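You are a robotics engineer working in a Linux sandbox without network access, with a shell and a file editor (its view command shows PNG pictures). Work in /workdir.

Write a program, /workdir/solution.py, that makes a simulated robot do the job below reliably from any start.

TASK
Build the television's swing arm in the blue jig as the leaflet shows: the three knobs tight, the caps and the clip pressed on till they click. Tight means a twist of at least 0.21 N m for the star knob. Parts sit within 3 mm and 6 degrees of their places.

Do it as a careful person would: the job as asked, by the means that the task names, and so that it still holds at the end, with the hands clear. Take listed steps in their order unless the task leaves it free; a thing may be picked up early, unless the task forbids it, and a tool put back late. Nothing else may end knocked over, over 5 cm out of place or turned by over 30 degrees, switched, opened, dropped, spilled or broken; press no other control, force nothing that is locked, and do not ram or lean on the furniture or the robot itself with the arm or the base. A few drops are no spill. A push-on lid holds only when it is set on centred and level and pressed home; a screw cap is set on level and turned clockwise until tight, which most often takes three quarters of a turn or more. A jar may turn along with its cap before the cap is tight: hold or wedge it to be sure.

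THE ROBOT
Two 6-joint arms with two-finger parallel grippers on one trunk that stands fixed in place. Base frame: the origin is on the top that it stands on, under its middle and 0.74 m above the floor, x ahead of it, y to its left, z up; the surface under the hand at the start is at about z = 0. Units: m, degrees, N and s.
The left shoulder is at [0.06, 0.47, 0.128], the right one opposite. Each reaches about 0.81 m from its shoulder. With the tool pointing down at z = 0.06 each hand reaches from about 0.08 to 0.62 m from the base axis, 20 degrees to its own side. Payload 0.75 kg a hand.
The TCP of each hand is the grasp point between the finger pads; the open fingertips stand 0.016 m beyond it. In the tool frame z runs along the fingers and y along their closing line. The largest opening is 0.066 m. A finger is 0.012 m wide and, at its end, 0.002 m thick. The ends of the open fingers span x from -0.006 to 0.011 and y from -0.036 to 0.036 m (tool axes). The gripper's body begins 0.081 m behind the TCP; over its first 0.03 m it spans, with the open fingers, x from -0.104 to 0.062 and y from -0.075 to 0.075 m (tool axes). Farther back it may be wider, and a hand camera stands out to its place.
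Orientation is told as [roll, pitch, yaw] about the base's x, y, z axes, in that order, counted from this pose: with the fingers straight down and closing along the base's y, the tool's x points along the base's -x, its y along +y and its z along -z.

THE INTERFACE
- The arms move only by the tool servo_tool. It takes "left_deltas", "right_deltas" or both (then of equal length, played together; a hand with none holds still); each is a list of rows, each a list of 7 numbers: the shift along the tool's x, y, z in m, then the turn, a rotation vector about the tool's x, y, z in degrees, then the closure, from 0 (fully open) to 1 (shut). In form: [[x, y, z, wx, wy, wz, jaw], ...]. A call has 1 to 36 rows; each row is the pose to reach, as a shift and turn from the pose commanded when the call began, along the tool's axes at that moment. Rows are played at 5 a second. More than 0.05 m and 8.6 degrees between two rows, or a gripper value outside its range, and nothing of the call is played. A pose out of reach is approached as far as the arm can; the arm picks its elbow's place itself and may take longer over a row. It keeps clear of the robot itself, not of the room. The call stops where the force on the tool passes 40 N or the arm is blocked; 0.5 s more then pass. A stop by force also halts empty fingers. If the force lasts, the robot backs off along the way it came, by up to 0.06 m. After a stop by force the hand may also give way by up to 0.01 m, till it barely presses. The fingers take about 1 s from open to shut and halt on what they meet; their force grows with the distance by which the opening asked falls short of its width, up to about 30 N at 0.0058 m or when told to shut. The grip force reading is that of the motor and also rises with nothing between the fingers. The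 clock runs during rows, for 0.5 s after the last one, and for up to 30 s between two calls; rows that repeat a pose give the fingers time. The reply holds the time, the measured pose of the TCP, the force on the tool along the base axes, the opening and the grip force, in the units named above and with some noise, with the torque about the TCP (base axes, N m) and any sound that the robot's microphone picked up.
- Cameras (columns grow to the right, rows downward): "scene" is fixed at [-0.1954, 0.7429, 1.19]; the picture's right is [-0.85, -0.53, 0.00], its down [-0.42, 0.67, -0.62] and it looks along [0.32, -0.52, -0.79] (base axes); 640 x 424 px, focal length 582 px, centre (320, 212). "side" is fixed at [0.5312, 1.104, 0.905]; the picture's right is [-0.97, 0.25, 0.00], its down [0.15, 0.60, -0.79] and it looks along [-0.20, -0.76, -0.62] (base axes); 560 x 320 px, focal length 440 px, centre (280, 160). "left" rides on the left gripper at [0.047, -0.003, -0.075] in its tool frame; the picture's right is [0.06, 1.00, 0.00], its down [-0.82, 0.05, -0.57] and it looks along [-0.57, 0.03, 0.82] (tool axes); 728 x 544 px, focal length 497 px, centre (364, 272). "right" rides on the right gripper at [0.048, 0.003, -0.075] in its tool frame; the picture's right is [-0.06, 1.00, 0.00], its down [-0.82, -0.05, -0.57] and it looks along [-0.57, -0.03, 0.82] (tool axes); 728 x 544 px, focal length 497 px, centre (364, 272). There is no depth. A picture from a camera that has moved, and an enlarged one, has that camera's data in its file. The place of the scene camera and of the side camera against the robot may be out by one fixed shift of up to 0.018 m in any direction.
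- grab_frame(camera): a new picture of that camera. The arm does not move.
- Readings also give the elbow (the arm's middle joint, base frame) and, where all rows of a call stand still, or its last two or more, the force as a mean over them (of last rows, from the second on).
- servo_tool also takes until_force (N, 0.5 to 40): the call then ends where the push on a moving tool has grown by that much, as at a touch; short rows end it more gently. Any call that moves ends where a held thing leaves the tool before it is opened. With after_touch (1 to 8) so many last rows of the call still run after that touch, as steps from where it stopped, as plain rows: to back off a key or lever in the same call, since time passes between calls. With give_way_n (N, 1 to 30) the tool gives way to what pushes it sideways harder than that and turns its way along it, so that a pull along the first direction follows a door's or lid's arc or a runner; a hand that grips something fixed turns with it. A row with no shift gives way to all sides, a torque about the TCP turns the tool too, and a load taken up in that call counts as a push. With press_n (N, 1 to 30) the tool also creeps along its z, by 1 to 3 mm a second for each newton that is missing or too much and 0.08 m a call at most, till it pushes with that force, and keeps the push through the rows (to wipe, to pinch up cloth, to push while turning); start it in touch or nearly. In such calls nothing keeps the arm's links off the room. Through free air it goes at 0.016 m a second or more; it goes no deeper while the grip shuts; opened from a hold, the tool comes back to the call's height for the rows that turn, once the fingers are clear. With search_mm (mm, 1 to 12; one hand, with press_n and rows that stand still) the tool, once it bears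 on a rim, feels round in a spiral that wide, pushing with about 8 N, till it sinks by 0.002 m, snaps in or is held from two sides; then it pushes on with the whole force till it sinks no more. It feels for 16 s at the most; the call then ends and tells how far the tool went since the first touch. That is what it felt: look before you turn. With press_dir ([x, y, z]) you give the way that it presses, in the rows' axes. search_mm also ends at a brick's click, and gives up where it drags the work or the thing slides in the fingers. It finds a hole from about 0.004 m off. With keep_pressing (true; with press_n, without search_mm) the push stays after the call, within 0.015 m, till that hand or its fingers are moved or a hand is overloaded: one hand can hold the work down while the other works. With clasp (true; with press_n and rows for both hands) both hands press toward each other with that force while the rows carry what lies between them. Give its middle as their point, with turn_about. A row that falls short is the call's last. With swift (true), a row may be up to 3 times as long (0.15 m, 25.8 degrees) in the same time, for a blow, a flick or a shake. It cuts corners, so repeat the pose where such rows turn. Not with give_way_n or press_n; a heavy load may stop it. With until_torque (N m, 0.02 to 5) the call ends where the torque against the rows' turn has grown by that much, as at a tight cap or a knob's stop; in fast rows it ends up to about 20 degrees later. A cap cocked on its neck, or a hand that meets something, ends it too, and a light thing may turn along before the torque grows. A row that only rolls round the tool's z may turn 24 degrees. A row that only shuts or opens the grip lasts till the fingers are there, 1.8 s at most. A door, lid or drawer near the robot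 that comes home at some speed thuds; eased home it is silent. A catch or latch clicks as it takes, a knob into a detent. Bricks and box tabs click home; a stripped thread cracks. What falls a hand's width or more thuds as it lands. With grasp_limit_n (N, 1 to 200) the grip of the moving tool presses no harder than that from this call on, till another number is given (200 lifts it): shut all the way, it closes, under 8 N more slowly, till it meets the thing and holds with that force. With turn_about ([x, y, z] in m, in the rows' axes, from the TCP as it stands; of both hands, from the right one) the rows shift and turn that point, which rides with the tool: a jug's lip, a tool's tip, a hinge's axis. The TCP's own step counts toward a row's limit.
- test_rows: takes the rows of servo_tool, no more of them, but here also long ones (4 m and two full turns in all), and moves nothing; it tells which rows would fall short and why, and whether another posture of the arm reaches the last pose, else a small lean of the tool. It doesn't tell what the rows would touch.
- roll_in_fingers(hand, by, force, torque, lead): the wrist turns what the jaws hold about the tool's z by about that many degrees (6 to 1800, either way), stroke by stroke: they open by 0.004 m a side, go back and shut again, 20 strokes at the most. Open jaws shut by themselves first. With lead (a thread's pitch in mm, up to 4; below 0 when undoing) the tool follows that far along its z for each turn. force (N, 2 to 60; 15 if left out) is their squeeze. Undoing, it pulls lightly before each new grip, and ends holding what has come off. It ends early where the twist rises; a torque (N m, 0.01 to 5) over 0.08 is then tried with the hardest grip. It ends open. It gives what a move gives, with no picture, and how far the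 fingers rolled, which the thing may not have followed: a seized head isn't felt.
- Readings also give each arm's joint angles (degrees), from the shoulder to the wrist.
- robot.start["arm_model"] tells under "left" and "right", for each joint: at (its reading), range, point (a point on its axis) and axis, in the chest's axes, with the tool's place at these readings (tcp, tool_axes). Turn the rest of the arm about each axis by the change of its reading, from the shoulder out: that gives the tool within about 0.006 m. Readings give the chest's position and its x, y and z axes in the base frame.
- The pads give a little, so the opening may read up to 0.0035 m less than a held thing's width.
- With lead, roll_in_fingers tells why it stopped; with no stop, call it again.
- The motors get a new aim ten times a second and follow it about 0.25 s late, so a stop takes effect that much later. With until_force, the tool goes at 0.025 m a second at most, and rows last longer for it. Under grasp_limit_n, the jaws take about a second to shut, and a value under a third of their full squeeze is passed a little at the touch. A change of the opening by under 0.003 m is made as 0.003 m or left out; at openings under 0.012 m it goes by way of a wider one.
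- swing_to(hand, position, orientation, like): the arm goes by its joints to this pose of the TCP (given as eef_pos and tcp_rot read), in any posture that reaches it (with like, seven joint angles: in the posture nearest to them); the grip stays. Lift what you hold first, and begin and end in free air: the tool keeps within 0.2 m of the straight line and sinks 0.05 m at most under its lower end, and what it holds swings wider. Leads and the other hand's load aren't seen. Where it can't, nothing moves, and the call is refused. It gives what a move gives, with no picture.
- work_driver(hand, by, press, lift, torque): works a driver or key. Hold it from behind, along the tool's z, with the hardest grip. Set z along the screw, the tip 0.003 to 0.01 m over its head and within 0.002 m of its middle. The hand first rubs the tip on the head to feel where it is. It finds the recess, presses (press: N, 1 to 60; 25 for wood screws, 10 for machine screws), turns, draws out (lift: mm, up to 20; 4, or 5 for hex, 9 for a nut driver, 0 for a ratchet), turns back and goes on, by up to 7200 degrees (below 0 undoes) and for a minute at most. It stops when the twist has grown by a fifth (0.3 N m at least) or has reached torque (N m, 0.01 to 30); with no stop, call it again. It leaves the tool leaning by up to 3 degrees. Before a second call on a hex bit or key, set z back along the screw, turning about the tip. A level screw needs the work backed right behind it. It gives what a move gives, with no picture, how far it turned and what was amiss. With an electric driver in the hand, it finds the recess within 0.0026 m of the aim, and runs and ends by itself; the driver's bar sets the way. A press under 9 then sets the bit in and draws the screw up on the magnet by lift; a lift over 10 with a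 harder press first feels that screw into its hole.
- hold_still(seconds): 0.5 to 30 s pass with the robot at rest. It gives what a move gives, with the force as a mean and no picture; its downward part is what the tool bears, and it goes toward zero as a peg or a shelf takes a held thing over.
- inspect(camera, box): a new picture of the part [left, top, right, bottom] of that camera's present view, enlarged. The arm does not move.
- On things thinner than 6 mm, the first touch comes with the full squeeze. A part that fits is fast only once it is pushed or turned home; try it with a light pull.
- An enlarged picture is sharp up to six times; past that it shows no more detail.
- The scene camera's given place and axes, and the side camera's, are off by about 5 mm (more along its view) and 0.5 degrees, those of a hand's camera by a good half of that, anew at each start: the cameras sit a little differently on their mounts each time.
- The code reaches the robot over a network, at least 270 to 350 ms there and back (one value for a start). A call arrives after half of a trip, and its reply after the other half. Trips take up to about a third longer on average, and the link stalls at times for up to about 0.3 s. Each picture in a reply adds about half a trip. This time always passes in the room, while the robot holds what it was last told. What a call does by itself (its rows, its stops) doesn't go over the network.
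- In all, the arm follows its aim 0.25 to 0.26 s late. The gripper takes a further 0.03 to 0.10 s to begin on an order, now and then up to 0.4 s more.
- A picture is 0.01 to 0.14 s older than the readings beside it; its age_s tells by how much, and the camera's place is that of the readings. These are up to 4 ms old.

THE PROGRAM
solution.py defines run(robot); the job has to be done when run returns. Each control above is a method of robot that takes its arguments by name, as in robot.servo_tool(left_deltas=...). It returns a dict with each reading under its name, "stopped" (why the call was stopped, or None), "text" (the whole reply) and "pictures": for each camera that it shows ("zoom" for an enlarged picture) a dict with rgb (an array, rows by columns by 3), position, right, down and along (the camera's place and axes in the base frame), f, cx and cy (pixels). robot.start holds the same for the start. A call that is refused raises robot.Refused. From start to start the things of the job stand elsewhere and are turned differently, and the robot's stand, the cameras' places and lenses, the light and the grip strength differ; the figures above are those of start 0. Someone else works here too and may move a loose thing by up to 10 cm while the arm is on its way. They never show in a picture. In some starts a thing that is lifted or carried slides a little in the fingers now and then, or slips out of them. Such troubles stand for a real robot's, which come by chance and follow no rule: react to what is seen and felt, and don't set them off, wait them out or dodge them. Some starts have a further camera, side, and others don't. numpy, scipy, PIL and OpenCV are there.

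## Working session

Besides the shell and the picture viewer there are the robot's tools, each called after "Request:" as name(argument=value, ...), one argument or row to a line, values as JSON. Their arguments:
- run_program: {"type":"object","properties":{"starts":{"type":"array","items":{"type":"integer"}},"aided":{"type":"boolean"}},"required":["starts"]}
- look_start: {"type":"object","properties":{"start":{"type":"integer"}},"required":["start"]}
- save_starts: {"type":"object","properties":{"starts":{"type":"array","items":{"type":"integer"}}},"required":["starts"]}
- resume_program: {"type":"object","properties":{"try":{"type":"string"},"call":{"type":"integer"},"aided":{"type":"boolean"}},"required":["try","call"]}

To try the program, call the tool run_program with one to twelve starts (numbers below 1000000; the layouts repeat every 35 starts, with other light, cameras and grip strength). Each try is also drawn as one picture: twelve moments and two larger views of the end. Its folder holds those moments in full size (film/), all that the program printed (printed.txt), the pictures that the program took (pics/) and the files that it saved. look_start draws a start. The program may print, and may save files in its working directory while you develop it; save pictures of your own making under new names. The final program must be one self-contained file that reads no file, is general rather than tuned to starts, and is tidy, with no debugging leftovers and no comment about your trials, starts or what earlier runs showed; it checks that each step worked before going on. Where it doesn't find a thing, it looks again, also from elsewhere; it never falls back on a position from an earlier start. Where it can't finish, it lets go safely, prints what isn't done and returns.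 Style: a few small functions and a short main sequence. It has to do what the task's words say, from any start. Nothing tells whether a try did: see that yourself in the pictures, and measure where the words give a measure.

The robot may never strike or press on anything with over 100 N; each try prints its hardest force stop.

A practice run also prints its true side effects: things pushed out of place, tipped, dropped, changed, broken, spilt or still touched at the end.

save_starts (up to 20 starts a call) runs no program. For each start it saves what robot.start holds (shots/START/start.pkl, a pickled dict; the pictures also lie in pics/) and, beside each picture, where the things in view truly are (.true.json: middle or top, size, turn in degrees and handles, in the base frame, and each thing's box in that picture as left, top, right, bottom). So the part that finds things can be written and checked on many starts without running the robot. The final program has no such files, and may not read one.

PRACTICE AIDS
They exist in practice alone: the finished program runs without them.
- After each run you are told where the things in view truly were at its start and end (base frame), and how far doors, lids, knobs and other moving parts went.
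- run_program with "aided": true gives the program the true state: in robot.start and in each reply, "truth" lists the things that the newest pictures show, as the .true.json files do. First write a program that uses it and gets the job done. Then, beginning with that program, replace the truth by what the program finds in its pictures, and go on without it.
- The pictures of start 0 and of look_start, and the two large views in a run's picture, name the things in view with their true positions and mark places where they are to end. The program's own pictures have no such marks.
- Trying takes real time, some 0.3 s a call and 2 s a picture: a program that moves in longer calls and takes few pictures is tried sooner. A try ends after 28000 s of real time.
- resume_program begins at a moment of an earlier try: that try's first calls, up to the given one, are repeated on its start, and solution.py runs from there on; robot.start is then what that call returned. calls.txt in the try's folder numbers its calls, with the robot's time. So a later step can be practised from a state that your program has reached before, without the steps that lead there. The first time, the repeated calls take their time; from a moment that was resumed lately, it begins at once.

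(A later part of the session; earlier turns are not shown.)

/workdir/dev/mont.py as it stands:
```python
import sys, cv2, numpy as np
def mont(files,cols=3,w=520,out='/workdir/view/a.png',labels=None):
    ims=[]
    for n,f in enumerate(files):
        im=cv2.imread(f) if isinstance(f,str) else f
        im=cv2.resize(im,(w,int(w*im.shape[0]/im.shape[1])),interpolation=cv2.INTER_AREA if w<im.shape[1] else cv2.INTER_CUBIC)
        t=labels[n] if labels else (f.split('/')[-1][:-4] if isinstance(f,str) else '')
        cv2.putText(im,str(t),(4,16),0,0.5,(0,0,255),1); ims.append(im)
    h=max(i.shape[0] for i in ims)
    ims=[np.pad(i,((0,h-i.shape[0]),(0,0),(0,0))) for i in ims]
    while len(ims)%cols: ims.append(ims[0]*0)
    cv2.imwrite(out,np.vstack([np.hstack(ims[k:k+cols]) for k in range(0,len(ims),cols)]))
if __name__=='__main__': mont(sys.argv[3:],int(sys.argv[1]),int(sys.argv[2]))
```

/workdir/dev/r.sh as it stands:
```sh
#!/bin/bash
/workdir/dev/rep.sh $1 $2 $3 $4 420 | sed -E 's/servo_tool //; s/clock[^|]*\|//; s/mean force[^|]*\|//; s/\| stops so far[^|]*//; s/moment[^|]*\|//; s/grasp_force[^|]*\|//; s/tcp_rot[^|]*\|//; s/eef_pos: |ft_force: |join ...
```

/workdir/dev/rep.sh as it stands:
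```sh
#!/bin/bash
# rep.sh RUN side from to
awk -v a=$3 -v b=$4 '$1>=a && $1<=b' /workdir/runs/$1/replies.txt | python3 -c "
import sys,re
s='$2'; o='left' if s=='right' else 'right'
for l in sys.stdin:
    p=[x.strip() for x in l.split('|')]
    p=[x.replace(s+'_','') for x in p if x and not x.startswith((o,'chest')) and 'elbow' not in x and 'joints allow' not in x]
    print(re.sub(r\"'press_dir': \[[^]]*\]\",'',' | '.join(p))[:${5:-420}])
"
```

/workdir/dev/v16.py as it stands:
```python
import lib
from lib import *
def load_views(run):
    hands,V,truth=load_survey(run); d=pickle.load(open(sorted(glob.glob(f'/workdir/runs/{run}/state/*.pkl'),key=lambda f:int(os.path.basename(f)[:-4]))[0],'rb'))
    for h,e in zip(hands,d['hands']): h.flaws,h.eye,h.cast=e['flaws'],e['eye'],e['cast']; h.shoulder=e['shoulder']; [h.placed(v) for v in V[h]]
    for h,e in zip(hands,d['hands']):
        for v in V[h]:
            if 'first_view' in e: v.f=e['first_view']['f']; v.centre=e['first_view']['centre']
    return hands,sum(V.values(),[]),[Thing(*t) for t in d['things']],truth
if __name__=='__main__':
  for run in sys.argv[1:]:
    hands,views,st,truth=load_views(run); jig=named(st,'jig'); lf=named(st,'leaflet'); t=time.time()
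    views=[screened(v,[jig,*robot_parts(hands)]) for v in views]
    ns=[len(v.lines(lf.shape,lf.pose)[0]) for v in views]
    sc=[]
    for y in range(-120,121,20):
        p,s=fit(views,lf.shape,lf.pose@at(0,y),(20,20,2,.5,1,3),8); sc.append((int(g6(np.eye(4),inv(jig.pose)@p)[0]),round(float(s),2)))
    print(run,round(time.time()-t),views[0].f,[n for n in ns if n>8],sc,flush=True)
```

```bash
cd /workdir && grep -v "stage\|again\|pressed\|eased" runs/044_start146/log.txt | cut -c1-200; ls runs/044_start146/dbg
```

```text
[518 0s] step bush right -7.75  [ 0.442 -0.269  0.023] 39.7812 [ 0.437 -0.26   0.014] 35.0 [ 43.382  31.013  93.857 -40.085  71.341 122.208]
[521 1215s] a_take 0.8084 0.8001 [-0.2  0.   1.2  0.4  0.5 -3. ]
[526 1225s] width 0.0241 [-2.  -0.   0.2  0.1 -0.1 -0. ]
[529 1232s] a_held 0.7151 [-0.5 -0.   0.3  0.   1.   0. ]
[529 1232s]   TRUE flanged bush [0.445, -0.268, 0.062] 124.0 tilt 105 [0.045, 0.079] 
[534 1240s] laid [-0.8 -1.  -0.  -0.3 -0.4  0.3]
[536 1244s] step bush right -4.84  [ 0.437 -0.26   0.014] 45.0 [ 0.442 -0.27   0.   ] 60.0 [   6.567   43.241   85.044   49.066   91.25  -132.827]
[538 1258s] a_take 0.7295 0.7281 [ 1.9  0.9  0.6 -1.4 -0.8  3.4]
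[542 1266s] width 0.0162 [-0.7  0.1 -0.7 -0.2 -0.5 -0. ]
[546 1276s] a_held 0.753 [-0.  -0.   0.  -0.  -1.7  0.1]
[546 1276s]   TRUE flanged bush [0.445, -0.268, 0.06] 98.0 tilt 1 [0.048, 0.072] 
[551 1284s] laid [-0.7 -0.3  1.  -0.  -0.3  0. ]
[553 1287s] step bush right -0.15 final [ 0.442 -0.27   0.   ] 5.0 [ 0.354 -0.08   0.096] 5.0 [52.919 34.214 60.494 -1.997 93.046 13.46 ]
[556 1295s] a_take 0.8286 0.8233 [-3.7 -1.3  1.2  0.1 -0.4 -5.8]
[560 1302s] width 0.0165 [-1.9 -0.1 -2.2  0.1  0.2  0.3]
[561 1304s]   tool 23.9168 5.1867 0.001
[561 1304s] vantage [(0, -33, 1.56)]
[563 1307s] a_held 0.7237 [ 0.5  0.1 -0.3 -0.1 -0.2 -0.1]
[563 1307s]   TRUE flanged bush [0.375, -0.102, 0.177] 126.0 tilt 0 [0.165, 0.188] 
[563 1307s]   tool 23.5845 5.3526 0.0012
[563 1307s] b_work 0.6095 [ 0.5 -0.7 -0.  -0.2 -0.3 -0.9]
[571 1328s] wiggled [-1.3 -0.4 -0.8 -0.  -0.4  0.2]
[573 1338s] down  [-1.  -0.7  0.9 -0.4 -0.3  0.1]
[574 1338s] a_held 0.721 [-0.1  0.   0.2 -0.2 -0.1 -0. ]
[574 1338s]   TRUE flanged bush [0.352, -0.08, 0.108] 125.0 tilt 1 [0.096, 0.12] 
[574 1338s] DOWN bush [-1.1 -0.5  0.5 -0.1 -0.2  0.2]
[576 1342s] vantage [(0, 0, 1.97)]
[578 1344s] a_stack 0.6652 [-0.2 -1.1 -0.1 -0.1 -0.2 -1.3]
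[578 1344s] b_sits 0.7799 [-0.1 -0.   0.1 -0.  -0.4  0. ]
[578 1344s]   TRUE flanged bush [0.352, -0.08, 0.108] 124.0 tilt 0 [0.097, 0.12] ERR [-1.8  0.1  0.6]
[578 1344s] SAVED 12 built
521a_take.jpg
521a_take.pkl
529a_held.jpg
529a_held.pkl
538a_take.jpg
538a_take.pkl
546a_held.jpg
546a_held.pkl
556a_take.jpg
556a_take.pkl
563a_held.jpg
563a_held.pkl
563b_work.jpg
563b_work.pkl
574a_held.jpg
574a_held.pkl
578a_stack.jpg
578a_stack.pkl
578b_sits.jpg
578b_sits.pkl
```

```bash
cd /workdir && cat dev/lg.sh; dev/lg.sh 043_start160 925 1010 "stage\|again\|eased\|TRUE" | cut -c1-170
```

```text
#!/bin/bash
# lg.sh RUN from to [grep -v pattern]
awk -v a=${2:-0} -v b=${3:-99999} '/^\[[0-9]+ /{n=substr($1,2)+0} n>=a && n<=b' /workdir/runs/$1/log.txt | grep -vE "changed by as much|^ +[~^]+$|^  File|^    |${4:-zzzz}" | sed -E 's/ +/ /g; s/\[ /[/g; s/^\[([0-9]+) [0-9]+s\]/\1/; s/stopped in row [0-9]+ \([a-z]+ hand\)://' | cut -c1-190
929 stage [-0.3 0.3 3.9 -0. 0.1 0.1]
931 pressed [320.073 86.092 91.606] [-2.8 2.2 35.2] [-1.31, 1.31, 30.3]
932 eased [319.873 86.101 91.994] [-1.6 0.7 3.8]
932 snaps 0 0.0 [0.4 0.8 13.6 -0.1 -1.8 5.2]
936 stage [0.1 -0.4 4.8 0.4 0.2 -0.1]
938 width 0.03 [0.7 0.7 -2.2 0.4 -0. 0. ]
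938 down [-0.3 -0. 0.9 -1.8 1.4 -0.6]
939 a_held 0.5412 [-0.7 -0. -0.2 -0.6 1.4 -0.1]
939 DOWN clip [-0.3 -0.8 1.2 -0.6 0.5 -0.5]
941 vantage [(-20, 0, 1.78)]
943 a_stack 0.5246 [-0.7 -2.7 -1.1 1.3 -0.5 -0.2]
943 b_sits 0.7233 [0.1 0.1 1.4 -2. 1.6 -0.4]
948 stage [-0.6 -0. 4. -0.2 -0.2 0.1]
950 pressed [320.087 83.295 91.72 ] [-0.6 -2.5 26.5] [0.96, -2.75, 23.58]
951 eased [319.991 83.201 91.911] [-1.7 2.1 3.3]
951 snaps 0 0.0 [0.1 -1.1 13.2 -0.5 -1.9 5. ]
957 stage [1.1 0.4 3.9 -0.1 0.1 -0.2]
959 pressed [321.278 84.49 91.904] [0.1 0. 32.8] [0.49, -0.55, 28.54]
960 eased [321.177 84.49 92.203] [-0.1 0.3 4.1]
960 snaps 0 0.0 [1.3 0.2 13.5 -0.2 -1.9 4.8]
966 stage [-1.1 -0.3 3.9 0. 0.1 -0.1]
968 pressed [319.387 83.303 91.718] [-0.2 0.5 36. ] [0.02, -0.01, 30.56]
969 eased [319.188 83.312 92.106] [-0.5 0.5 4.4]
969 snaps 0 0.0 [-0.7 -1. 13.4 -0.4 -1.9 5. ]
970 TROUBLE the clip does not go home
970 step clip right -0.31 final [0.321 0.088 0.063] 14.0241 [0.321 0.091 0.063] 15.0 [62.674 48.418 44.799 6.668 72.724 -13.015]
970 vantage [(0, -33, 1.53)]
974 a_stack 0.3108 [1.9 0.5 -0.2 0.1 0.1 0.2]
974 b_sits 0.5686 [-1.9 -6.8 0.8 -0.1 -0.3 -0. ]
974 vantage [(0, -18, 1.51)]
976 a_stack 0.3156 [-0. 1.7 -0.4 -0.2 0. -0.1]
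976 b_sits 0.5755 [0.5 -7.5 0.1 -0.2 -0.6 -0.6]
976 vantage [(0, 0, 1.44)]
978 a_stack 0.3025 [1.9 0.6 -0.6 -0.5 0. 0.9]
978 b_sits 0.6464 [-1.6 -7. 0.8 0.3 -0.7 -1.5]
981 stage [0.1 -1. 5. 0.1 -0.2 0.1]
983 width 0.03 [-1.4 -2.1 -5.3 -0.5 0.3 -0.1]
983 tool 17.5844 14.4295 0.0009
983 vantage [(0, 0, 1.67)]
985 a_held 0.5967 [-0.2 -0.1 -0.1 0. -1. 0.5]
985 tool 15.9622 13.3913 0.0009
985 b_work 0.5721 [1. -1.1 -0.1 -0.1 -0.8 0.3]
989 stage [-0.5 0. 5.4 -0.1 0.1 0.1]
992 wiggled [-0.1 -0.8 -1.5 0. 0.1 0.2]
993 pressed [321.659 85.941 66.273] [-7. -13.2 0.9] [2.71, 4.38, 7.1]
994 eased [321.586 85.645 67.674] [-8.4 -16.1 -4.9]
994 down [-0.1 -1.1 2.6 0.1 0.1 0.1]
995 a_held 0.5786 [0.2 -0.1 -0. 0.6 0.5 0. ]
995 DOWN clip [-0.1 -1.9 4.6 -0.6 -0.2 -0.1]
997 vantage [(0, 0, 1.78)]
999 a_stack 0.5085 [1.3 -0.2 0.3 -0.7 -0.3 0.5]
999 b_sits 0.6326 [-0.1 -0.7 1.4 1.1 -0.1 -0. ]
1004 stage [1. -0.7 3.8 0.4 -0.2 -0.1]
1006 SOUND heard: snap
1006 pressed [323.8 89.907 94.239] [2.1 1.9 26.2] [3.45, 3.63, 20.15]
1007 eased [323.788 89.908 94.537] [-3.7 -4.9 1.2]
1007 snaps 1 20.0 [1.9 2.7 14.2 9.7 35. -172.4]
1008 SAVED 19 built
1008 step plate right -0.35 final [0.316 -0.106 0.121] 15.0 [0.316 -0.106 0.121] 15.0 [51.643 29.435 66.524 6.569 99.261 12.651]
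1009 vantage [(0, 0, 1.78)]
```

```bash
cd /workdir && dev/lg.sh 043_start141 430 475 "eased\|TRUE" | cut -c1-170; echo; dev/lg.sh 043_start168 145 200 "eased" | cut -c1-170
```

```text
431 stroke 0.07 [0.3 0.3 3.1] 0.0294
436 stroke 0.05 [0.7 0.3 8.1] 0.0294
440 stroke 0.08 [0.5 0.5 3.4] 0.0294
447 stroke 0.08 [0.8 -1.6 2.3] 0.0294
449 TROUBLE the right hand does not reach
449 step knob left -0.04 final [0.303 0.017 0.103] 1.0206 [0.305 0.017 0.096] 0.0 [-60.804 33.067 62.844 -2.538 83.903 2.464]
449 vantage [(0, 0, 2.0)]
454 a_stack 0.4824 [-1.2 0.6 0.4 0.3 -0.1 0.3]
454 b_sits 0.7357 [-0.4 0.4 1.1 0.7 1.1 32.9]
454 TRUE star knob [0.304, 0.019, 0.107] 30.0 tilt 0 [0.098, 0.115] ERR [-1.4 2.3 3. ]
457 stage [0.8 0.8 3.4 0.2 -0.2 0.4]
459 width 0.0301 [-1.1 1.2 0.4 -0.2 -0.2 0.2]
459 down [-0.4 0.4 1.1 0.7 1.1 32.9]
460 a_held 0.7329 [0.4 -0.4 -0.3 0.3 -0.2 0.3]
460 TRUE star knob [0.304, 0.019, 0.107] 29.0 tilt 0 [0.098, 0.115] 
460 DOWN knob [-0.7 0.5 1.4 0.3 1.2 32.6]
467 stroke 0.04 [0.1 0.3 11.3] 0.0294
471 stroke 0.05 [-0.2 0.3 10.7] 0.0314
475 STOPPED  the torque grew by the amount asked

145 a_held 0.7229 [-0.2 -0.1 0.6 0.3 -0.2 -0. ]
145 TRUE long arm [0.306, 0.155, 0.135] 76.0 tilt 1 [0.099, 0.171] 
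145 tool 37.2658 0.4873 0.0012
145 b_work 0.6337 [-0.7 1.3 0.2 0. -0.7 1.1]
150 stage [-0.1 -0.4 10.3 -0.7 -0.7 -0. ]
152 wiggled [-1.3 -0.5 -3.1 0.3 0.1 -0.4]
154 pressed [318.905 78.552 74.548] [-1.4 -2.5 23. ] [-1.36, -2.92, 18.88]
155 down [-1.1 -2.5 15.9 0.2 -0.2 -0.8]
156 a_held 0.4506 [-1.6 -0.5 -21.6 0. 17.9 -0.2]
156 TRUE long arm [0.318, 0.076, 0.093] 76.0 tilt 19 [0.031, 0.154] 
156 DOWN long arm [-2.5 -3.8 37.5 17.5 -4.3 -0.3]
157 tool 43.6613 17.4804 0.0012
157 vantage [(-60, 33, 1.34)]
159 a_held 0.5705 [0.2 0.8 -3. -0.7 0.8 0.5]
159 TRUE long arm [0.37, 0.138, 0.135] 76.0 tilt 1 [0.098, 0.171] 
159 tool 43.58 18.253 0.0012
159 b_work 0.6022 [-0.9 1.6 0.2 -0.3 -0.1 0. ]
163 stage [1.4 -1.9 21.9 -1.1 -0.6 1. ]
164 STOPPED  the force on the tool passed its limit at 40 N (the readings are from after the stop)
164 again [2.5 -2.6 22. -1.3 -0.9 1. ]
165 again [2.7 -2.3 22.6 -1.6 -1.3 1.2]
165 TROUBLE the long arm is held up above its post
165 let go long arm -0.2134
167 a_held 0.6193 [-0. -1.4 -0. 1. 0.3 -1.3]
167 TRUE long arm [0.168, 0.001, 0.064] 120.0 tilt 2 [0.027, 0.102] 
169 stage [-0.7 3.9 1.5 0.7 0. -0.1]
170 laid [-0.3 2.8 -0.4 -0. -0.1 0. ]
172 step long arm left -0.02 final [0.135 0.061 0. ] 0.0 [0.34 0.156 0.04 ] 0.0 [-56.237 28.717 81.822 1.931 71.95 47.765]
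174 a_take 0.4254 0.4239 [-2. 4. 1.6 1.2 0.8 0.7]
174 TROUBLE the long arm has got lost
180 long arm [([0.17, 0.002, 0.032], 0.83)]
180 step long arm left -0.42 final [0.206 -0.059 -0.003] 14.7324 [0.34 0.156 0.04 ] 15.0 [-50.449 22.696 93.432 -12.681 58.308 -119.145]
182 a_take 0.8462 0.8461 [-0. 1.3 0.2 -0. -0.3 0. ]
184 stage [-0.5 1.1 4.4 0.2 -0.5 0.1]
188 width 0.0236 [-1.8 1.2 1.1 -0.3 -0.6 0.1]
189 tool 42.8814 14.4747 0.0012
189 vantage [(0, 18, 1.26)]
192 a_held 0.8462 [0.3 0.3 0.4 -0.4 0.6 -0.2]
192 TRUE long arm [0.341, 0.082, 0.14] -104.0 tilt 2 [0.103, 0.178] 
192 tool 42.9213 13.8826 0.0012
192 b_work 0.6678 [-1.2 1. 0.1 0.1 -0.3 0.8]
196 stage [-0.9 -0.9 4.8 -0.1 0.2 -0.1]
197 again [0. 0.9 1.6 0.1 -0. 0. ]
199 wiggled [0.6 2.6 -1.7 0.2 -0. 0.1]
```

```bash
cd /workdir && dev/lg.sh 043_start168 0 146 "eased\|stage\|again" | grep -i "long\|take\|held\|width" | cut -c1-170; dev/lg.sh 043_start160 895 928 "eased" | cut -c1-170; ls runs/043_start168/dbg | head -40 | tr '\n' ' '; dev/r.sh 043_start141 right 444 450
```

```text
54 long arm [([0.092, 0.197, 0.033], 0.69)]
56 a_take 0.7999 0.7998 [-1.6 -0.7 1.4 -0.1 0.1 3. ]
60 width 0.0293 [-0.2 -0.5 -0. 0.1 -0.5 -0.2]
63 a_held 0.6587 [-0.3 -0.1 0.2 -0.3 0. 0. ]
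75 a_take 0.8298 0.8235 [1.7 3.4 -2.3 -0.1 -0.2 0. ]
79 width 0.0308 [1.8 0.8 0.8 -0.2 -0.5 -0. ]
82 a_held 0.7065 [0.6 0.1 -0. -0.5 0. -0. ]
93 a_held 0.7901 [0. -0.1 0. -0.1 -0.1 0. ]
96 a_held 0.8045 [0. -0. 0. -0.4 -0. 0. ]
97 STOPPED  it sank and bears again, or is held from two sides
98 a_held 0.7704 [0. -0. -0.2 0.3 -1.6 -0. ]
104 a_take 0.0618 0.0628 [6. -10.3 -0.3 -0. 0.1 0.1]
113 a_take 0.8073 0.8073 [-0.3 1.9 0.3 0.2 -0.3 0.2]
117 width 0.0163 [-1.2 -0. -2. -0. 0.1 0.1]
120 a_held 0.7273 [0.5 -0. -0.5 0.1 -0.1 -0. ]
130 a_held 0.7265 [-0.2 0.1 -0.2 -0.4 -1.2 -0. ]
134 step long arm left -0.17 final [0.034 0.158 -0.003] 0.8138 [0.34 0.156 0.04 ] 0.0 [-56.237 28.717 81.822 1.931 71.95 47.765]
137 a_take 0.5206 0.5202 [-0.5 2.1 0.5 -0.6 0.1 0. ]
141 width 0.0236 [0.1 -0.4 -0.9 -0.1 0.1 -0. ]
145 a_held 0.7229 [-0.2 -0.1 0.6 0.3 -0.2 -0. ]
145 TRUE long arm [0.306, 0.155, 0.135] 76.0 tilt 1 [0.099, 0.171] 
895 snaps 0 0.0 [0.2 -0.5 12.7 -0.5 -0.4 5.3]
899 stage [0.5 0.2 4.5 -0. 0.1 -0.1]
901 width 0.03 [1.2 1.2 -2.5 0.1 -0.3 -0.1]
901 down [0.1 0.5 1.8 -1.4 0.2 -0.1]
902 a_held 0.5748 [-1. -0. 1. 0.1 1.4 -0.2]
902 DOWN clip [0.6 -0.9 1.1 -0. -0. 0.2]
904 vantage [(-20, 0, 1.78)]
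906 a_stack 0.5042 [-0.7 -1.5 -0.8 0.9 -0.4 -0. ]
906 b_sits 0.6854 [-0.3 -0. 0.9 -1.8 1.4 -0.6]
911 stage [-0.6 0.1 3.3 0. -0.1 0.1]
913 pressed [319.888 84.299 91.807] [0.5 -2. 27. ] [0.8, -2.44, 23.68]
914 snaps 0 0.0 [0.7 -1.4 13.5 -0.4 -1.8 5. ]
920 stage [0.6 -0.5 3.8 -0.1 0.1 0. ]
922 pressed [320.589 84.081 91.723] [-1.8 0.6 33. ] [-0.36, -0.19, 28.31]
923 snaps 0 0.0 [0.9 -1.5 13.6 -0.5 -1.6 5.1]
056a_take.jpg 056a_take.pkl 063a_held.jpg 063a_held.pkl 075a_take.jpg 075a_take.pkl 082a_held.jpg 082a_held.pkl 082b_work.jpg 082b_work.pkl 093a_held.jpg 093a_held.pkl 096a_held.jpg 096a_held.pkl 098a_held.jpg 098a_held.pkl 102a_stack.jpg 102a_stack.pkl 102b_sits.jpg 102b_sits.pkl 104a_take.jpg 104a_take.pkl 113a_take.jpg 113a_take.pkl 120a_held.jpg 120a_held.pkl 120b_work.jpg 120b_work.pkl 130a_held.jpg 130a_held.pkl 134a_stack.jpg 134a_stack.pkl 134b_sits.jpg 134b_sits.pkl 137a_take.jpg 137a_take.pkl 145a_held.jpg 145a_held.pkl 145b_work.jpg 145b_work.pkl 444 {3}  [0.3077 0.0121 0.1217] |  [-0.4 -1.7 3.1] |  0.0442 |  [63.8 55.5 0.0 21.1 -3.0 112.3 -145.1]
445 {2}  [0.3071 0.0112 0.1154] |  [-7.7 -18.3 -2.8] |  0.0442 |  [63.8 55.8 0.0 21.7 -3.0 112.2 -145.1]
446 {1}  [0.3049 0.0139 0.115] |  [-9.3 -16.0 -0.3] |   0.0314 |  [64.1 55.8 0.0 21.7 -2.8 111.7 -145.1]
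447 {16 'until_torque': 0.25}  [0.3089 0.0141 0.1124] |  [4.2 5.8 0.9] |  0.0294 |  [63.8 55.8 0.0 22.4 -2.9 110.8 154.0]
448 {1}  [0.3074 0.0117 0.1127] |  [-1.5 -4.3 -0.5] |   0.0442 |  [63.8 55.9 0.0 22.1 -2.9 111.8 154.7]
449 {14}  [0.3069 0.0108 0.1123] |  [-8.7 -18.2 -4.4] |  0.0442 |  [63.8 56.1 0.0 21.8 -2.9 112.2 -144.4]
450 {21}  [0.3987 -0.2478 0.2573] |  [15.0 11.1 7.1] |  0.0442 |  [34.3 14.5 0.0 65.5 -2.1 106.7 -67.6]
```

```bash
cd /workdir && dev/py dev/mont.py 2 640 runs/043_start168/dbg/137a_take.jpg runs/043_start168/dbg/145a_held.jpg runs/043_start160/dbg/906b_sits.jpg runs/043_start160/dbg/978b_sits.jpg; dev/lg.sh 043_start160 845 896 "eased" | cut -c1-170; dev/lg.sh 043_start168 0 55 | cut -c1-200
```

```text
845 step clip left -0.06 final [0.192 0.195 0.013] 0.0 [0.321 0.091 0.063] 0.0 [-56.945 25.764 84.257 1.671 69.293 45.288]
847 a_take 0.6169 0.6166 [0.2 -0.2 1. 0.4 -0.1 1.6]
849 stage [-0.3 0.3 5.7 -0. 0.1 0.1]
851 width 0.03 [-0.7 1.5 -2.4 0.3 0.1 -0.1]
852 tool 40.2696 0.318 0.0009
852 vantage [(20, 0, 1.67)]
855 a_held 0.5631 [-0.3 -0. 0.7 -0. 0. -0.3]
855 tool 40.3433 0.2706 0.0009
855 b_work 0.5187 [-0.7 1.4 -0.1 -0. -0.3 -0.7]
859 stage [-0.1 0.6 9.3 -0.5 -0.1 0. ]
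862 wiggled [-0.1 -0.6 -3.8 0.3 0.3 0.3]
863 pressed [320.324 88.005 68.824] [2. -3.1 8.6] [0.01, -0.79, 5.41]
864 down [-0.3 -1.5 0.6 0.4 0.7 0.3]
865 a_held 0.5677 [0.1 0.1 -0.3 -0.2 0.5 0.2]
865 DOWN clip [-0.7 -1.6 1.1 0.8 0.4 0.1]
867 vantage [(-20, 0, 1.78)]
869 a_stack 0.56 [-1.4 -0.5 -0.7 0.8 -0.4 -0.5]
869 b_sits 0.7154 [0.1 0.5 1.8 -1.4 0.2 -0.1]
874 stage [-0.6 -0.3 3.9 -0. 0.1 0.2]
876 pressed [318.879 86.187 91.82 ] [2.4 -2.9 26.8] [2.11, -3.11, 23.64]
877 snaps 0 0.0 [-0.5 -0.9 12.6 -0.6 -0.5 5.2]
883 stage [0.4 0.3 4.3 -0.2 0. -0.1]
885 pressed [320.366 87.893 91.788] [0.3 -0.4 33.7] [-0.01, 0.47, 28.43]
886 snaps 0 0.0 [1.1 1. 12.7 -0.4 -0.7 5.1]
892 stage [0.4 -0.2 3.5 0. 0.1 0.1]
894 pressed [319.575 86.482 91.719] [-0.1 -0.5 34.9] [-0.41, 0.51, 30.1]
895 snaps 0 0.0 [0.2 -0.5 12.7 -0.5 -0.4 5.3]
54 leaflet 0.7889 [222.4 192.3 2.5 1.4 -1.5 93.3]
54 board [([0.366, -0.285, 0.01], 0.75)]
54 washers [0.84 0.8 0.84 0.68 0.87 0.7 ]
54 washers [0.4 0.44 0.34 0.41 0.44 0.52]
54 rack [([0.536, 0.381, 0.013], 0.81)]
54 swivel head [([0.349, 0.532, 0.017], 0.84)]
54 long arm [([0.092, 0.197, 0.033], 0.69)]
54 clip [([0.393, 0.285, 0.008], 0.79)]
54 cap [([0.476, 0.117, 0.007], 0.95), ([0.143, -0.044, 0.003], 0.93)]
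54 bush [([0.173, 0.053, 0.011], 0.74), ([0.491, -0.342, 0.011], 0.64), ([0.464, -0.189, 0.011], 0.64)]
54 knob [([0.452, -0.051, 0.007], 0.83), ([0.261, -0.219, 0.007], 0.82), ([0.28, -0.445, 0.009], 0.81)]
54 short arm [([0.261, 0.49, 0.035], 0.7)]
54 plate [([0.563, 0.293, 0.024], 0.76)]
54 [array([0.4, -0.4, -0. , -1.9, -2.1, 0.5, -7.4, 3.5, -1.4, 0.2, 0.1, 0. ]), array([-0.7, 0.2, 0.3, 1.9, 1. , -1.6, 5.1, -2. , 4.2, -0.2, 0.1, -0. ])] [339.5 155.6 0. -0. -0. -90.1]
54 SAVED 0 built
54 step nylon washer right -1.65 [0.336 -0.351 0.019] 0.2858 [0.17 0. 0. ] 0.0 [78.189 33.821 81.999 -1.877 62.641 -0.874]
```

View /workdir/view/a.png

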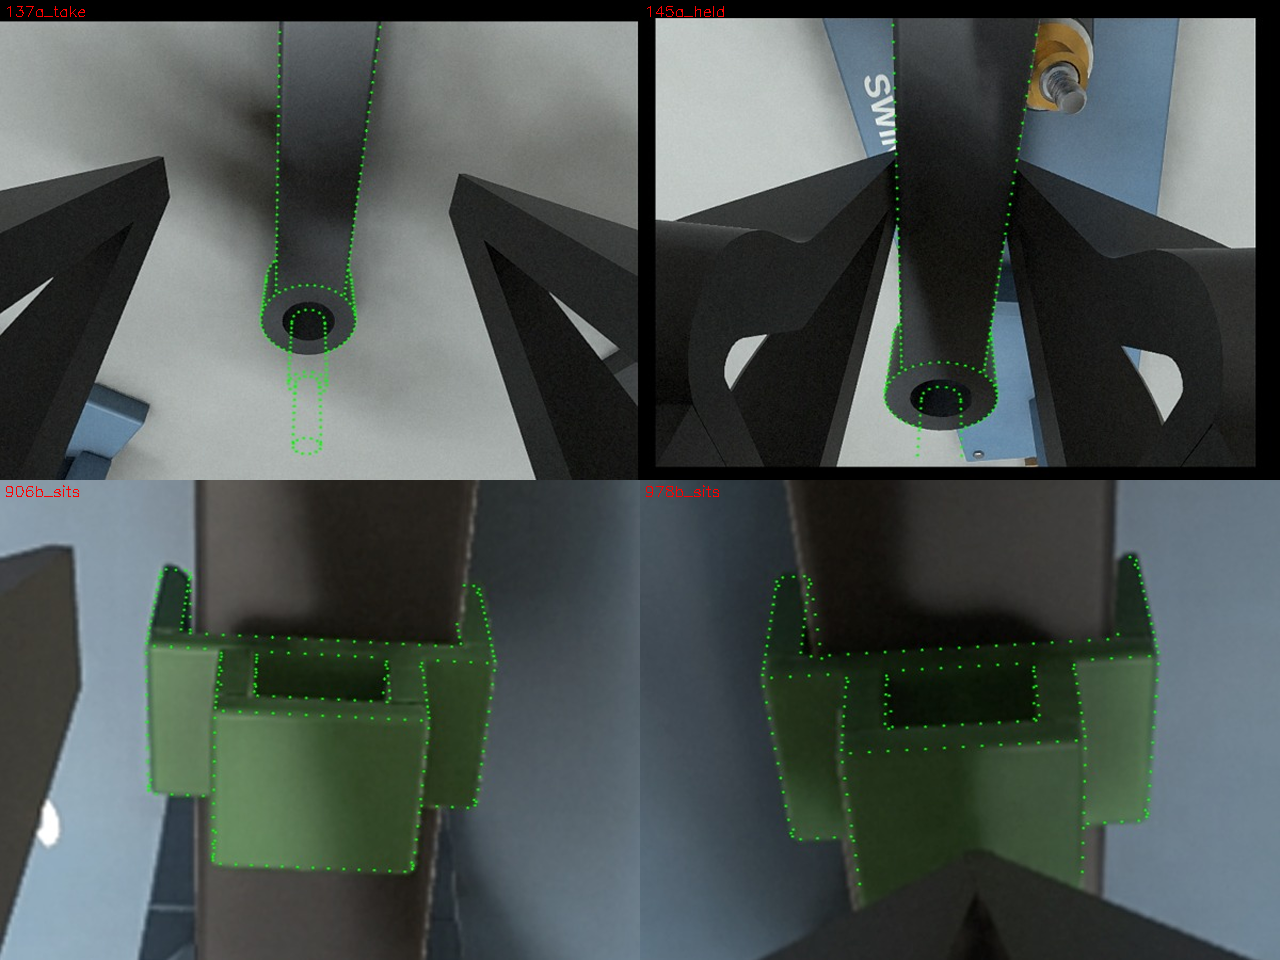

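```bash
cd /workdir && grep "TRUE long\|TRUE star" runs/043_start160/log.txt | tail -12 | cut -c1-150; dev/py dev/mont.py 2 640 runs/043_start160/dbg/{855b_work,869a_stack,943a_stack,978a_stack,985b_work,999a_stack}.jpg; cat dev/v18.py
```

```text
[145 322s]   TRUE long arm [0.321, 0.088, 0.076] -104.0 tilt 0 [0.041, 0.112] ERR [-0.4 -2.6  0.8]
[201 447s]   TRUE star knob [0.151, -0.003, 0.051] 27.0 tilt 1 [0.042, 0.06] 
[218 480s]   TRUE star knob [0.353, 0.141, 0.11] 76.0 tilt 1 [0.101, 0.118] 
[228 502s]   TRUE star knob [0.338, 0.155, 0.083] 71.0 tilt 0 [0.074, 0.091] 
[292 648s]   TRUE star knob [0.338, 0.155, 0.075] 44.0 tilt 0 [0.067, 0.084] ERR [-0.7 -3.4  0.5]
[410 961s]   TRUE star knob [0.26, -0.045, 0.143] 175.0 tilt 2 [0.134, 0.153] 
[422 994s]   TRUE star knob [0.303, 0.021, 0.114] 175.0 tilt 0 [0.105, 0.122] 
[466 1094s]   TRUE star knob [0.303, 0.021, 0.104] 102.0 tilt 0 [0.096, 0.113] ERR [-1.2 -1.7  0. ]
[618 1459s]   TRUE star knob [0.149, -0.005, 0.053] 152.0 tilt 1 [0.044, 0.062] 
[632 1483s]   TRUE star knob [0.361, -0.06, 0.178] 121.0 tilt 2 [0.169, 0.188] 
[643 1508s]   TRUE star knob [0.352, -0.077, 0.141] 121.0 tilt 0 [0.133, 0.15] 
[688 1604s]   TRUE star knob [0.352, -0.076, 0.134] 69.0 tilt 0 [0.125, 0.143] ERR [0.1 0.4 0.5]
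import lib
from lib import *
from v16 import load_views
cv2.setNumThreads(1)
for run in sys.argv[1:]:
    hands,views,st,truth=load_views(run); furn=[t for t in st if t.name not in KINDS]; out=[]
    lib.LOG=lambda *a:out.append(a)
    t=time.time(); things=find_things(views,furn); good,bad=[],[]
    for n,fs in out:
        if n=='washers': continue
        for m,s in fs: (good if any(norm(x.middle-m)<.008 for x in st if x.name==n) else bad).append((s,n,m))
    missing=[x.name for x in st if not any(y.name==x.name and norm(x.middle-y.middle)<.008 for y in things)]
    print(run,round(time.time()-t),'low',[g[:2] for g in sorted(good)[:3]],'BAD',sorted(bad)[::-1][:2],'MISSING',missing,flush=True)
```

View /workdir/view/a.png

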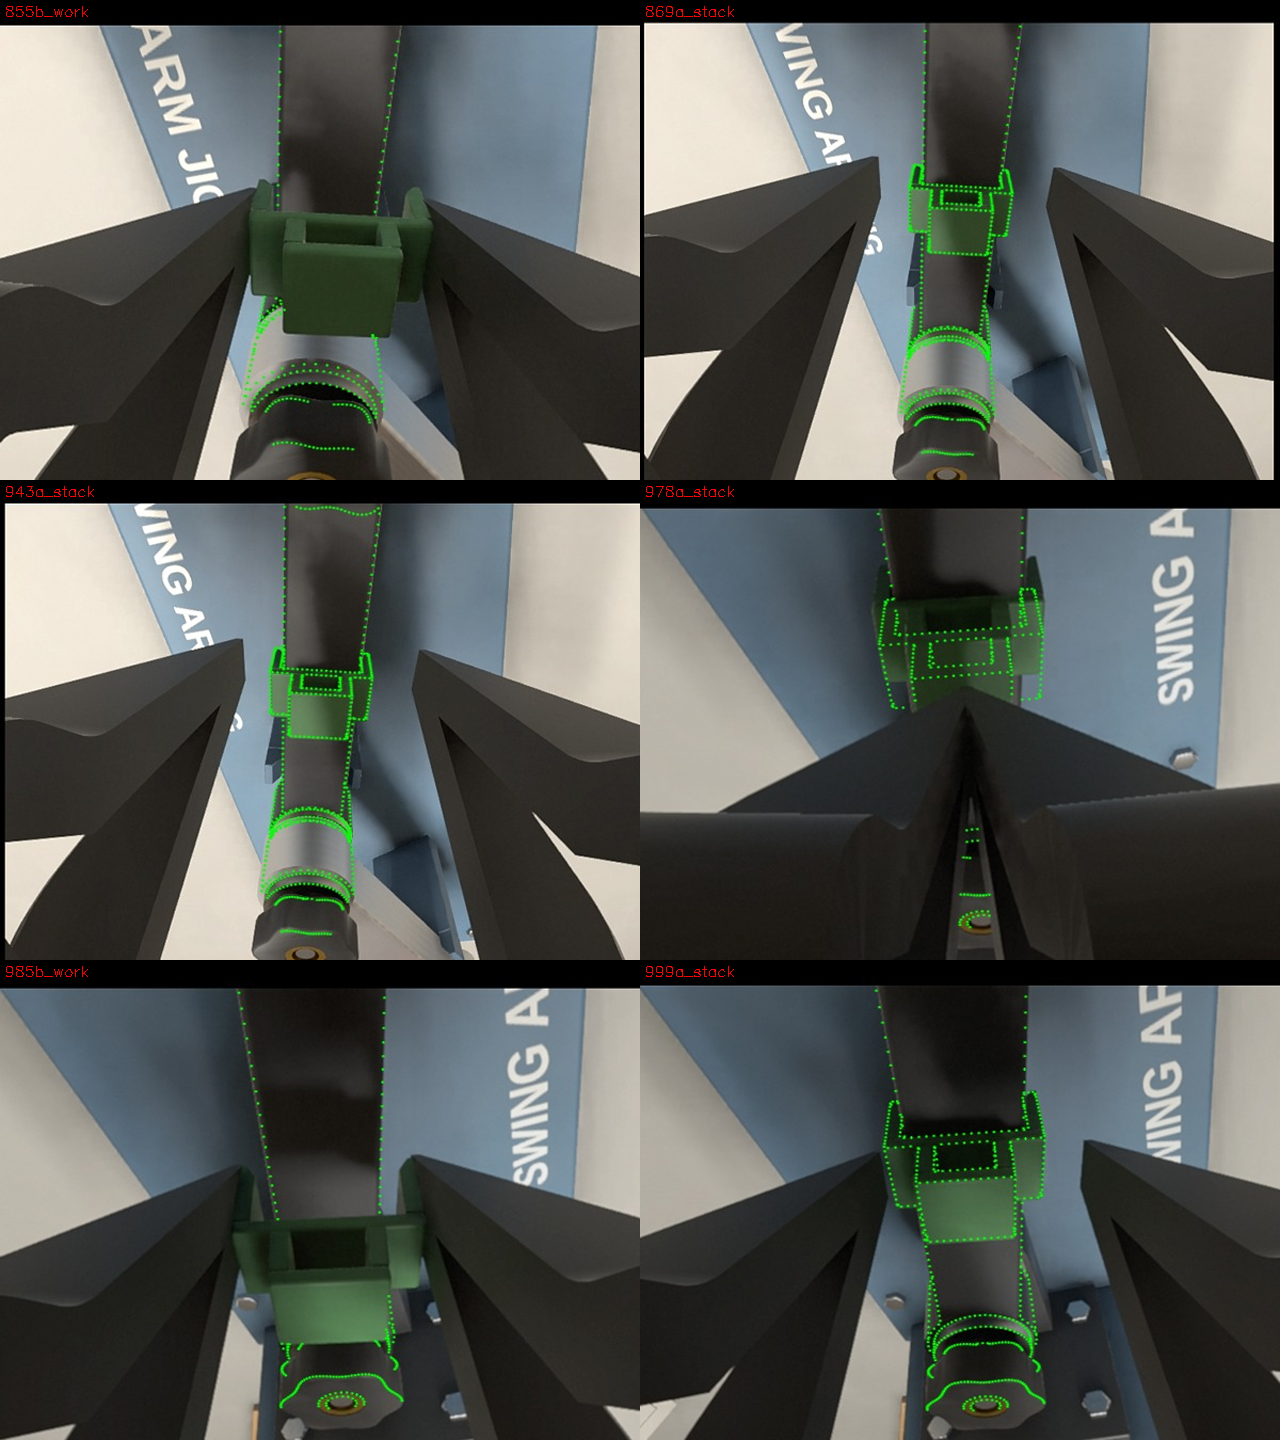

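```bash
cd /workdir; grep -l "TRUE.*clip" runs/*/log.txt | tr '\n' ' '; for r in runs/04[123]_*; do echo -n "$(basename $r) "; awk '/step clip .*final/{f=1} f&&/b_sits|snaps|a_stack|b_work/{print}' $r/log.txt | sed -E 's/ +/ /g; s/^\[[0-9]+ [0-9]+s\]//' | awk '/snaps/{printf " S%s",$2} /b_sits|a_stack|b_work/{gsub(/\[ /,"["); printf " %s%s,%s",substr($1,3,2),$3,$4}' | cut -c1-150; echo; done
```

```text
runs/023_start7/log.txt runs/043_start165/log.txt 041_start71  wo[-0.5,1.4 st[0.,1. si[0.,0.2 S1 st[-0.6,0.7

041_start75  wo[0.1,-0.9 st[0.1,-1.6 si[-0.,-0.3 S1 st[1.3,-0.2

041_start78  wo[-0.6,1. st[-0.6,0.2 si[0.3,1. S1 st[2.9,0.7

041_start79  wo[0.1,0.9 st[-0.1,1.8 si[0.1,0.5 S1 st[-0.,1.

041_start83  wo[0.6,0.2 st[0.3,0.4 si[-0.2,0.1 wo[0.1,0. st[0.1,0.2 si[0.1,0.1 wo[0.3,-0.2 st[0.8,1.4 si[-1.4,-0.3 wo[0.9,2. st[0.4,1. si[-0.1,-0.1 wo[0.2,0.8 st[

041_start88  wo[-0.5,-0.2 st[-1.2,-0.7 si[-0.4,2.1 S1 st[0.3,-0.2

041_start89  wo[-0.5,0.2 st[-0.4,0.7 si[0.2,0.9 S1 st[0.6,-1.8

041_start90 
041_start92  wo[-0.9,-0.5 st[-0.6,-0.8 si[-0.1,-0.5 S1 st[1.5,1.3

041_start93  wo[-0.7,-0.6 st[-1.1,-0.9 si[-0.1,-0.6 S1 st[0.2,1.8

041_start97  wo[-1.6,-0.8 st[-1.4,-0.2 si[-0.1,-0.4 S1 st[1.3,0.4

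041_start99  wo[-0.1,1.4 st[-0.4,0.8 si[0.1,0.5 S1 st[1.,-0.2

042_start105  wo[-0.6,-0.9 st[-0.5,-0.1 si[-0.2,-0.4 S0 S1 S1 S1 S1 S1 S1 st[0.2,-0.1 si[-0.9,-2.2 st[0.1,-0.4 si[0.3,-1.7 st[-1.6,-0.4 si[-2.2,-0.6

042_start107  wo[-0.3,0.2 st[-0.8,-0.6 si[0.1,0.7 S1 st[0.4,0.6

042_start111  wo[-1.4,0.7 st[-1.7,0.6 si[0.1,1. S1 st[-0.2,0.4

042_start112 
042_start116  wo[0.2,2.8 st[0.2,1.3 si[0.1,0.7 S1 st[1.6,-0.7

042_start119 
042_start120  wo[-0.9,-0.5 st[-0.7,0.4 si[-0.1,-0.5 S1 st[1.6,0.4

042_start121  wo[-1.,-0.7 st[-1.3,-0.2 si[0.4,1.1 S1 st[-0.4,-0.1

042_start125  wo[-0.5,0.5 st[-0.4,1.3 si[0.1,0.5 S1 st[2.2,-0.6 st[0.3,-0.8

042_start129  wo[-0.6,0.2 st[-1.4,0.8 si[0.1,0.8 S1 st[-1.4,-0.1

042_start133  wo[-0.6,3.2 st[-0.8,2.5 si[0.,0.5 S1 st[0.1,0.5

042_start137  wo[-0.3,2.2 st[-0.7,1.8 si[0.1,1. S1 st[-1.1,0.4

043_start140  wo[-1.2,-0.6 wo[-0.8,0.1 st[-1.4,-0.1 si[0.4,1.1 S1 st[1.8,1.2

043_start141  wo[-0.3,1.1 st[-0.5,0.7 si[-0.1,0.5 S1 st[-1.7,0.2

043_start142  wo[-0.3,-0.2 st[-0.,0.9 si[0.1,0.5 S1 st[0.5,-0.2

043_start143  wo[-1.,-1.6 st[-0.9,-1. si[-0.1,-0.5 S1 st[1.8,0.6

043_start146 
043_start147 
043_start154  wo[-0.4,-0.2 st[-0.2,0.6 si[0.1,0.4 S1 st[-0.7,-0.7

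043_start156  wo[-0.9,0.3 st[-1.,0.6 si[0.3,0.7 S1 st[-1.1,1.2

043_start160  wo[-0.7,1.4 st[-1.4,-0.5 si[0.1,0.5 S0 S0 S0 st[-0.7,-1.5 si[-0.3,-0. S0 S0 S0 st[-0.7,-2.7 si[0.1,0.1 S0 S0 S0 st[1.9,0.5 si[-1.9,-6.8 st[-0.,1.7 si

043_start165  wo[-0.8,0.1 st[-0.9,0.4 si[0.3,0.8 S1 st[1.1,0.3

043_start168  wo[-1.3,0.4 st[-1.6,0.9 si[0.4,0.6 S1 st[1.9,1.3

043_start173  wo[0.3,1.1 st[0.2,1.3 si[0.2,0.7 S1 _s[-0.2,0.2
```

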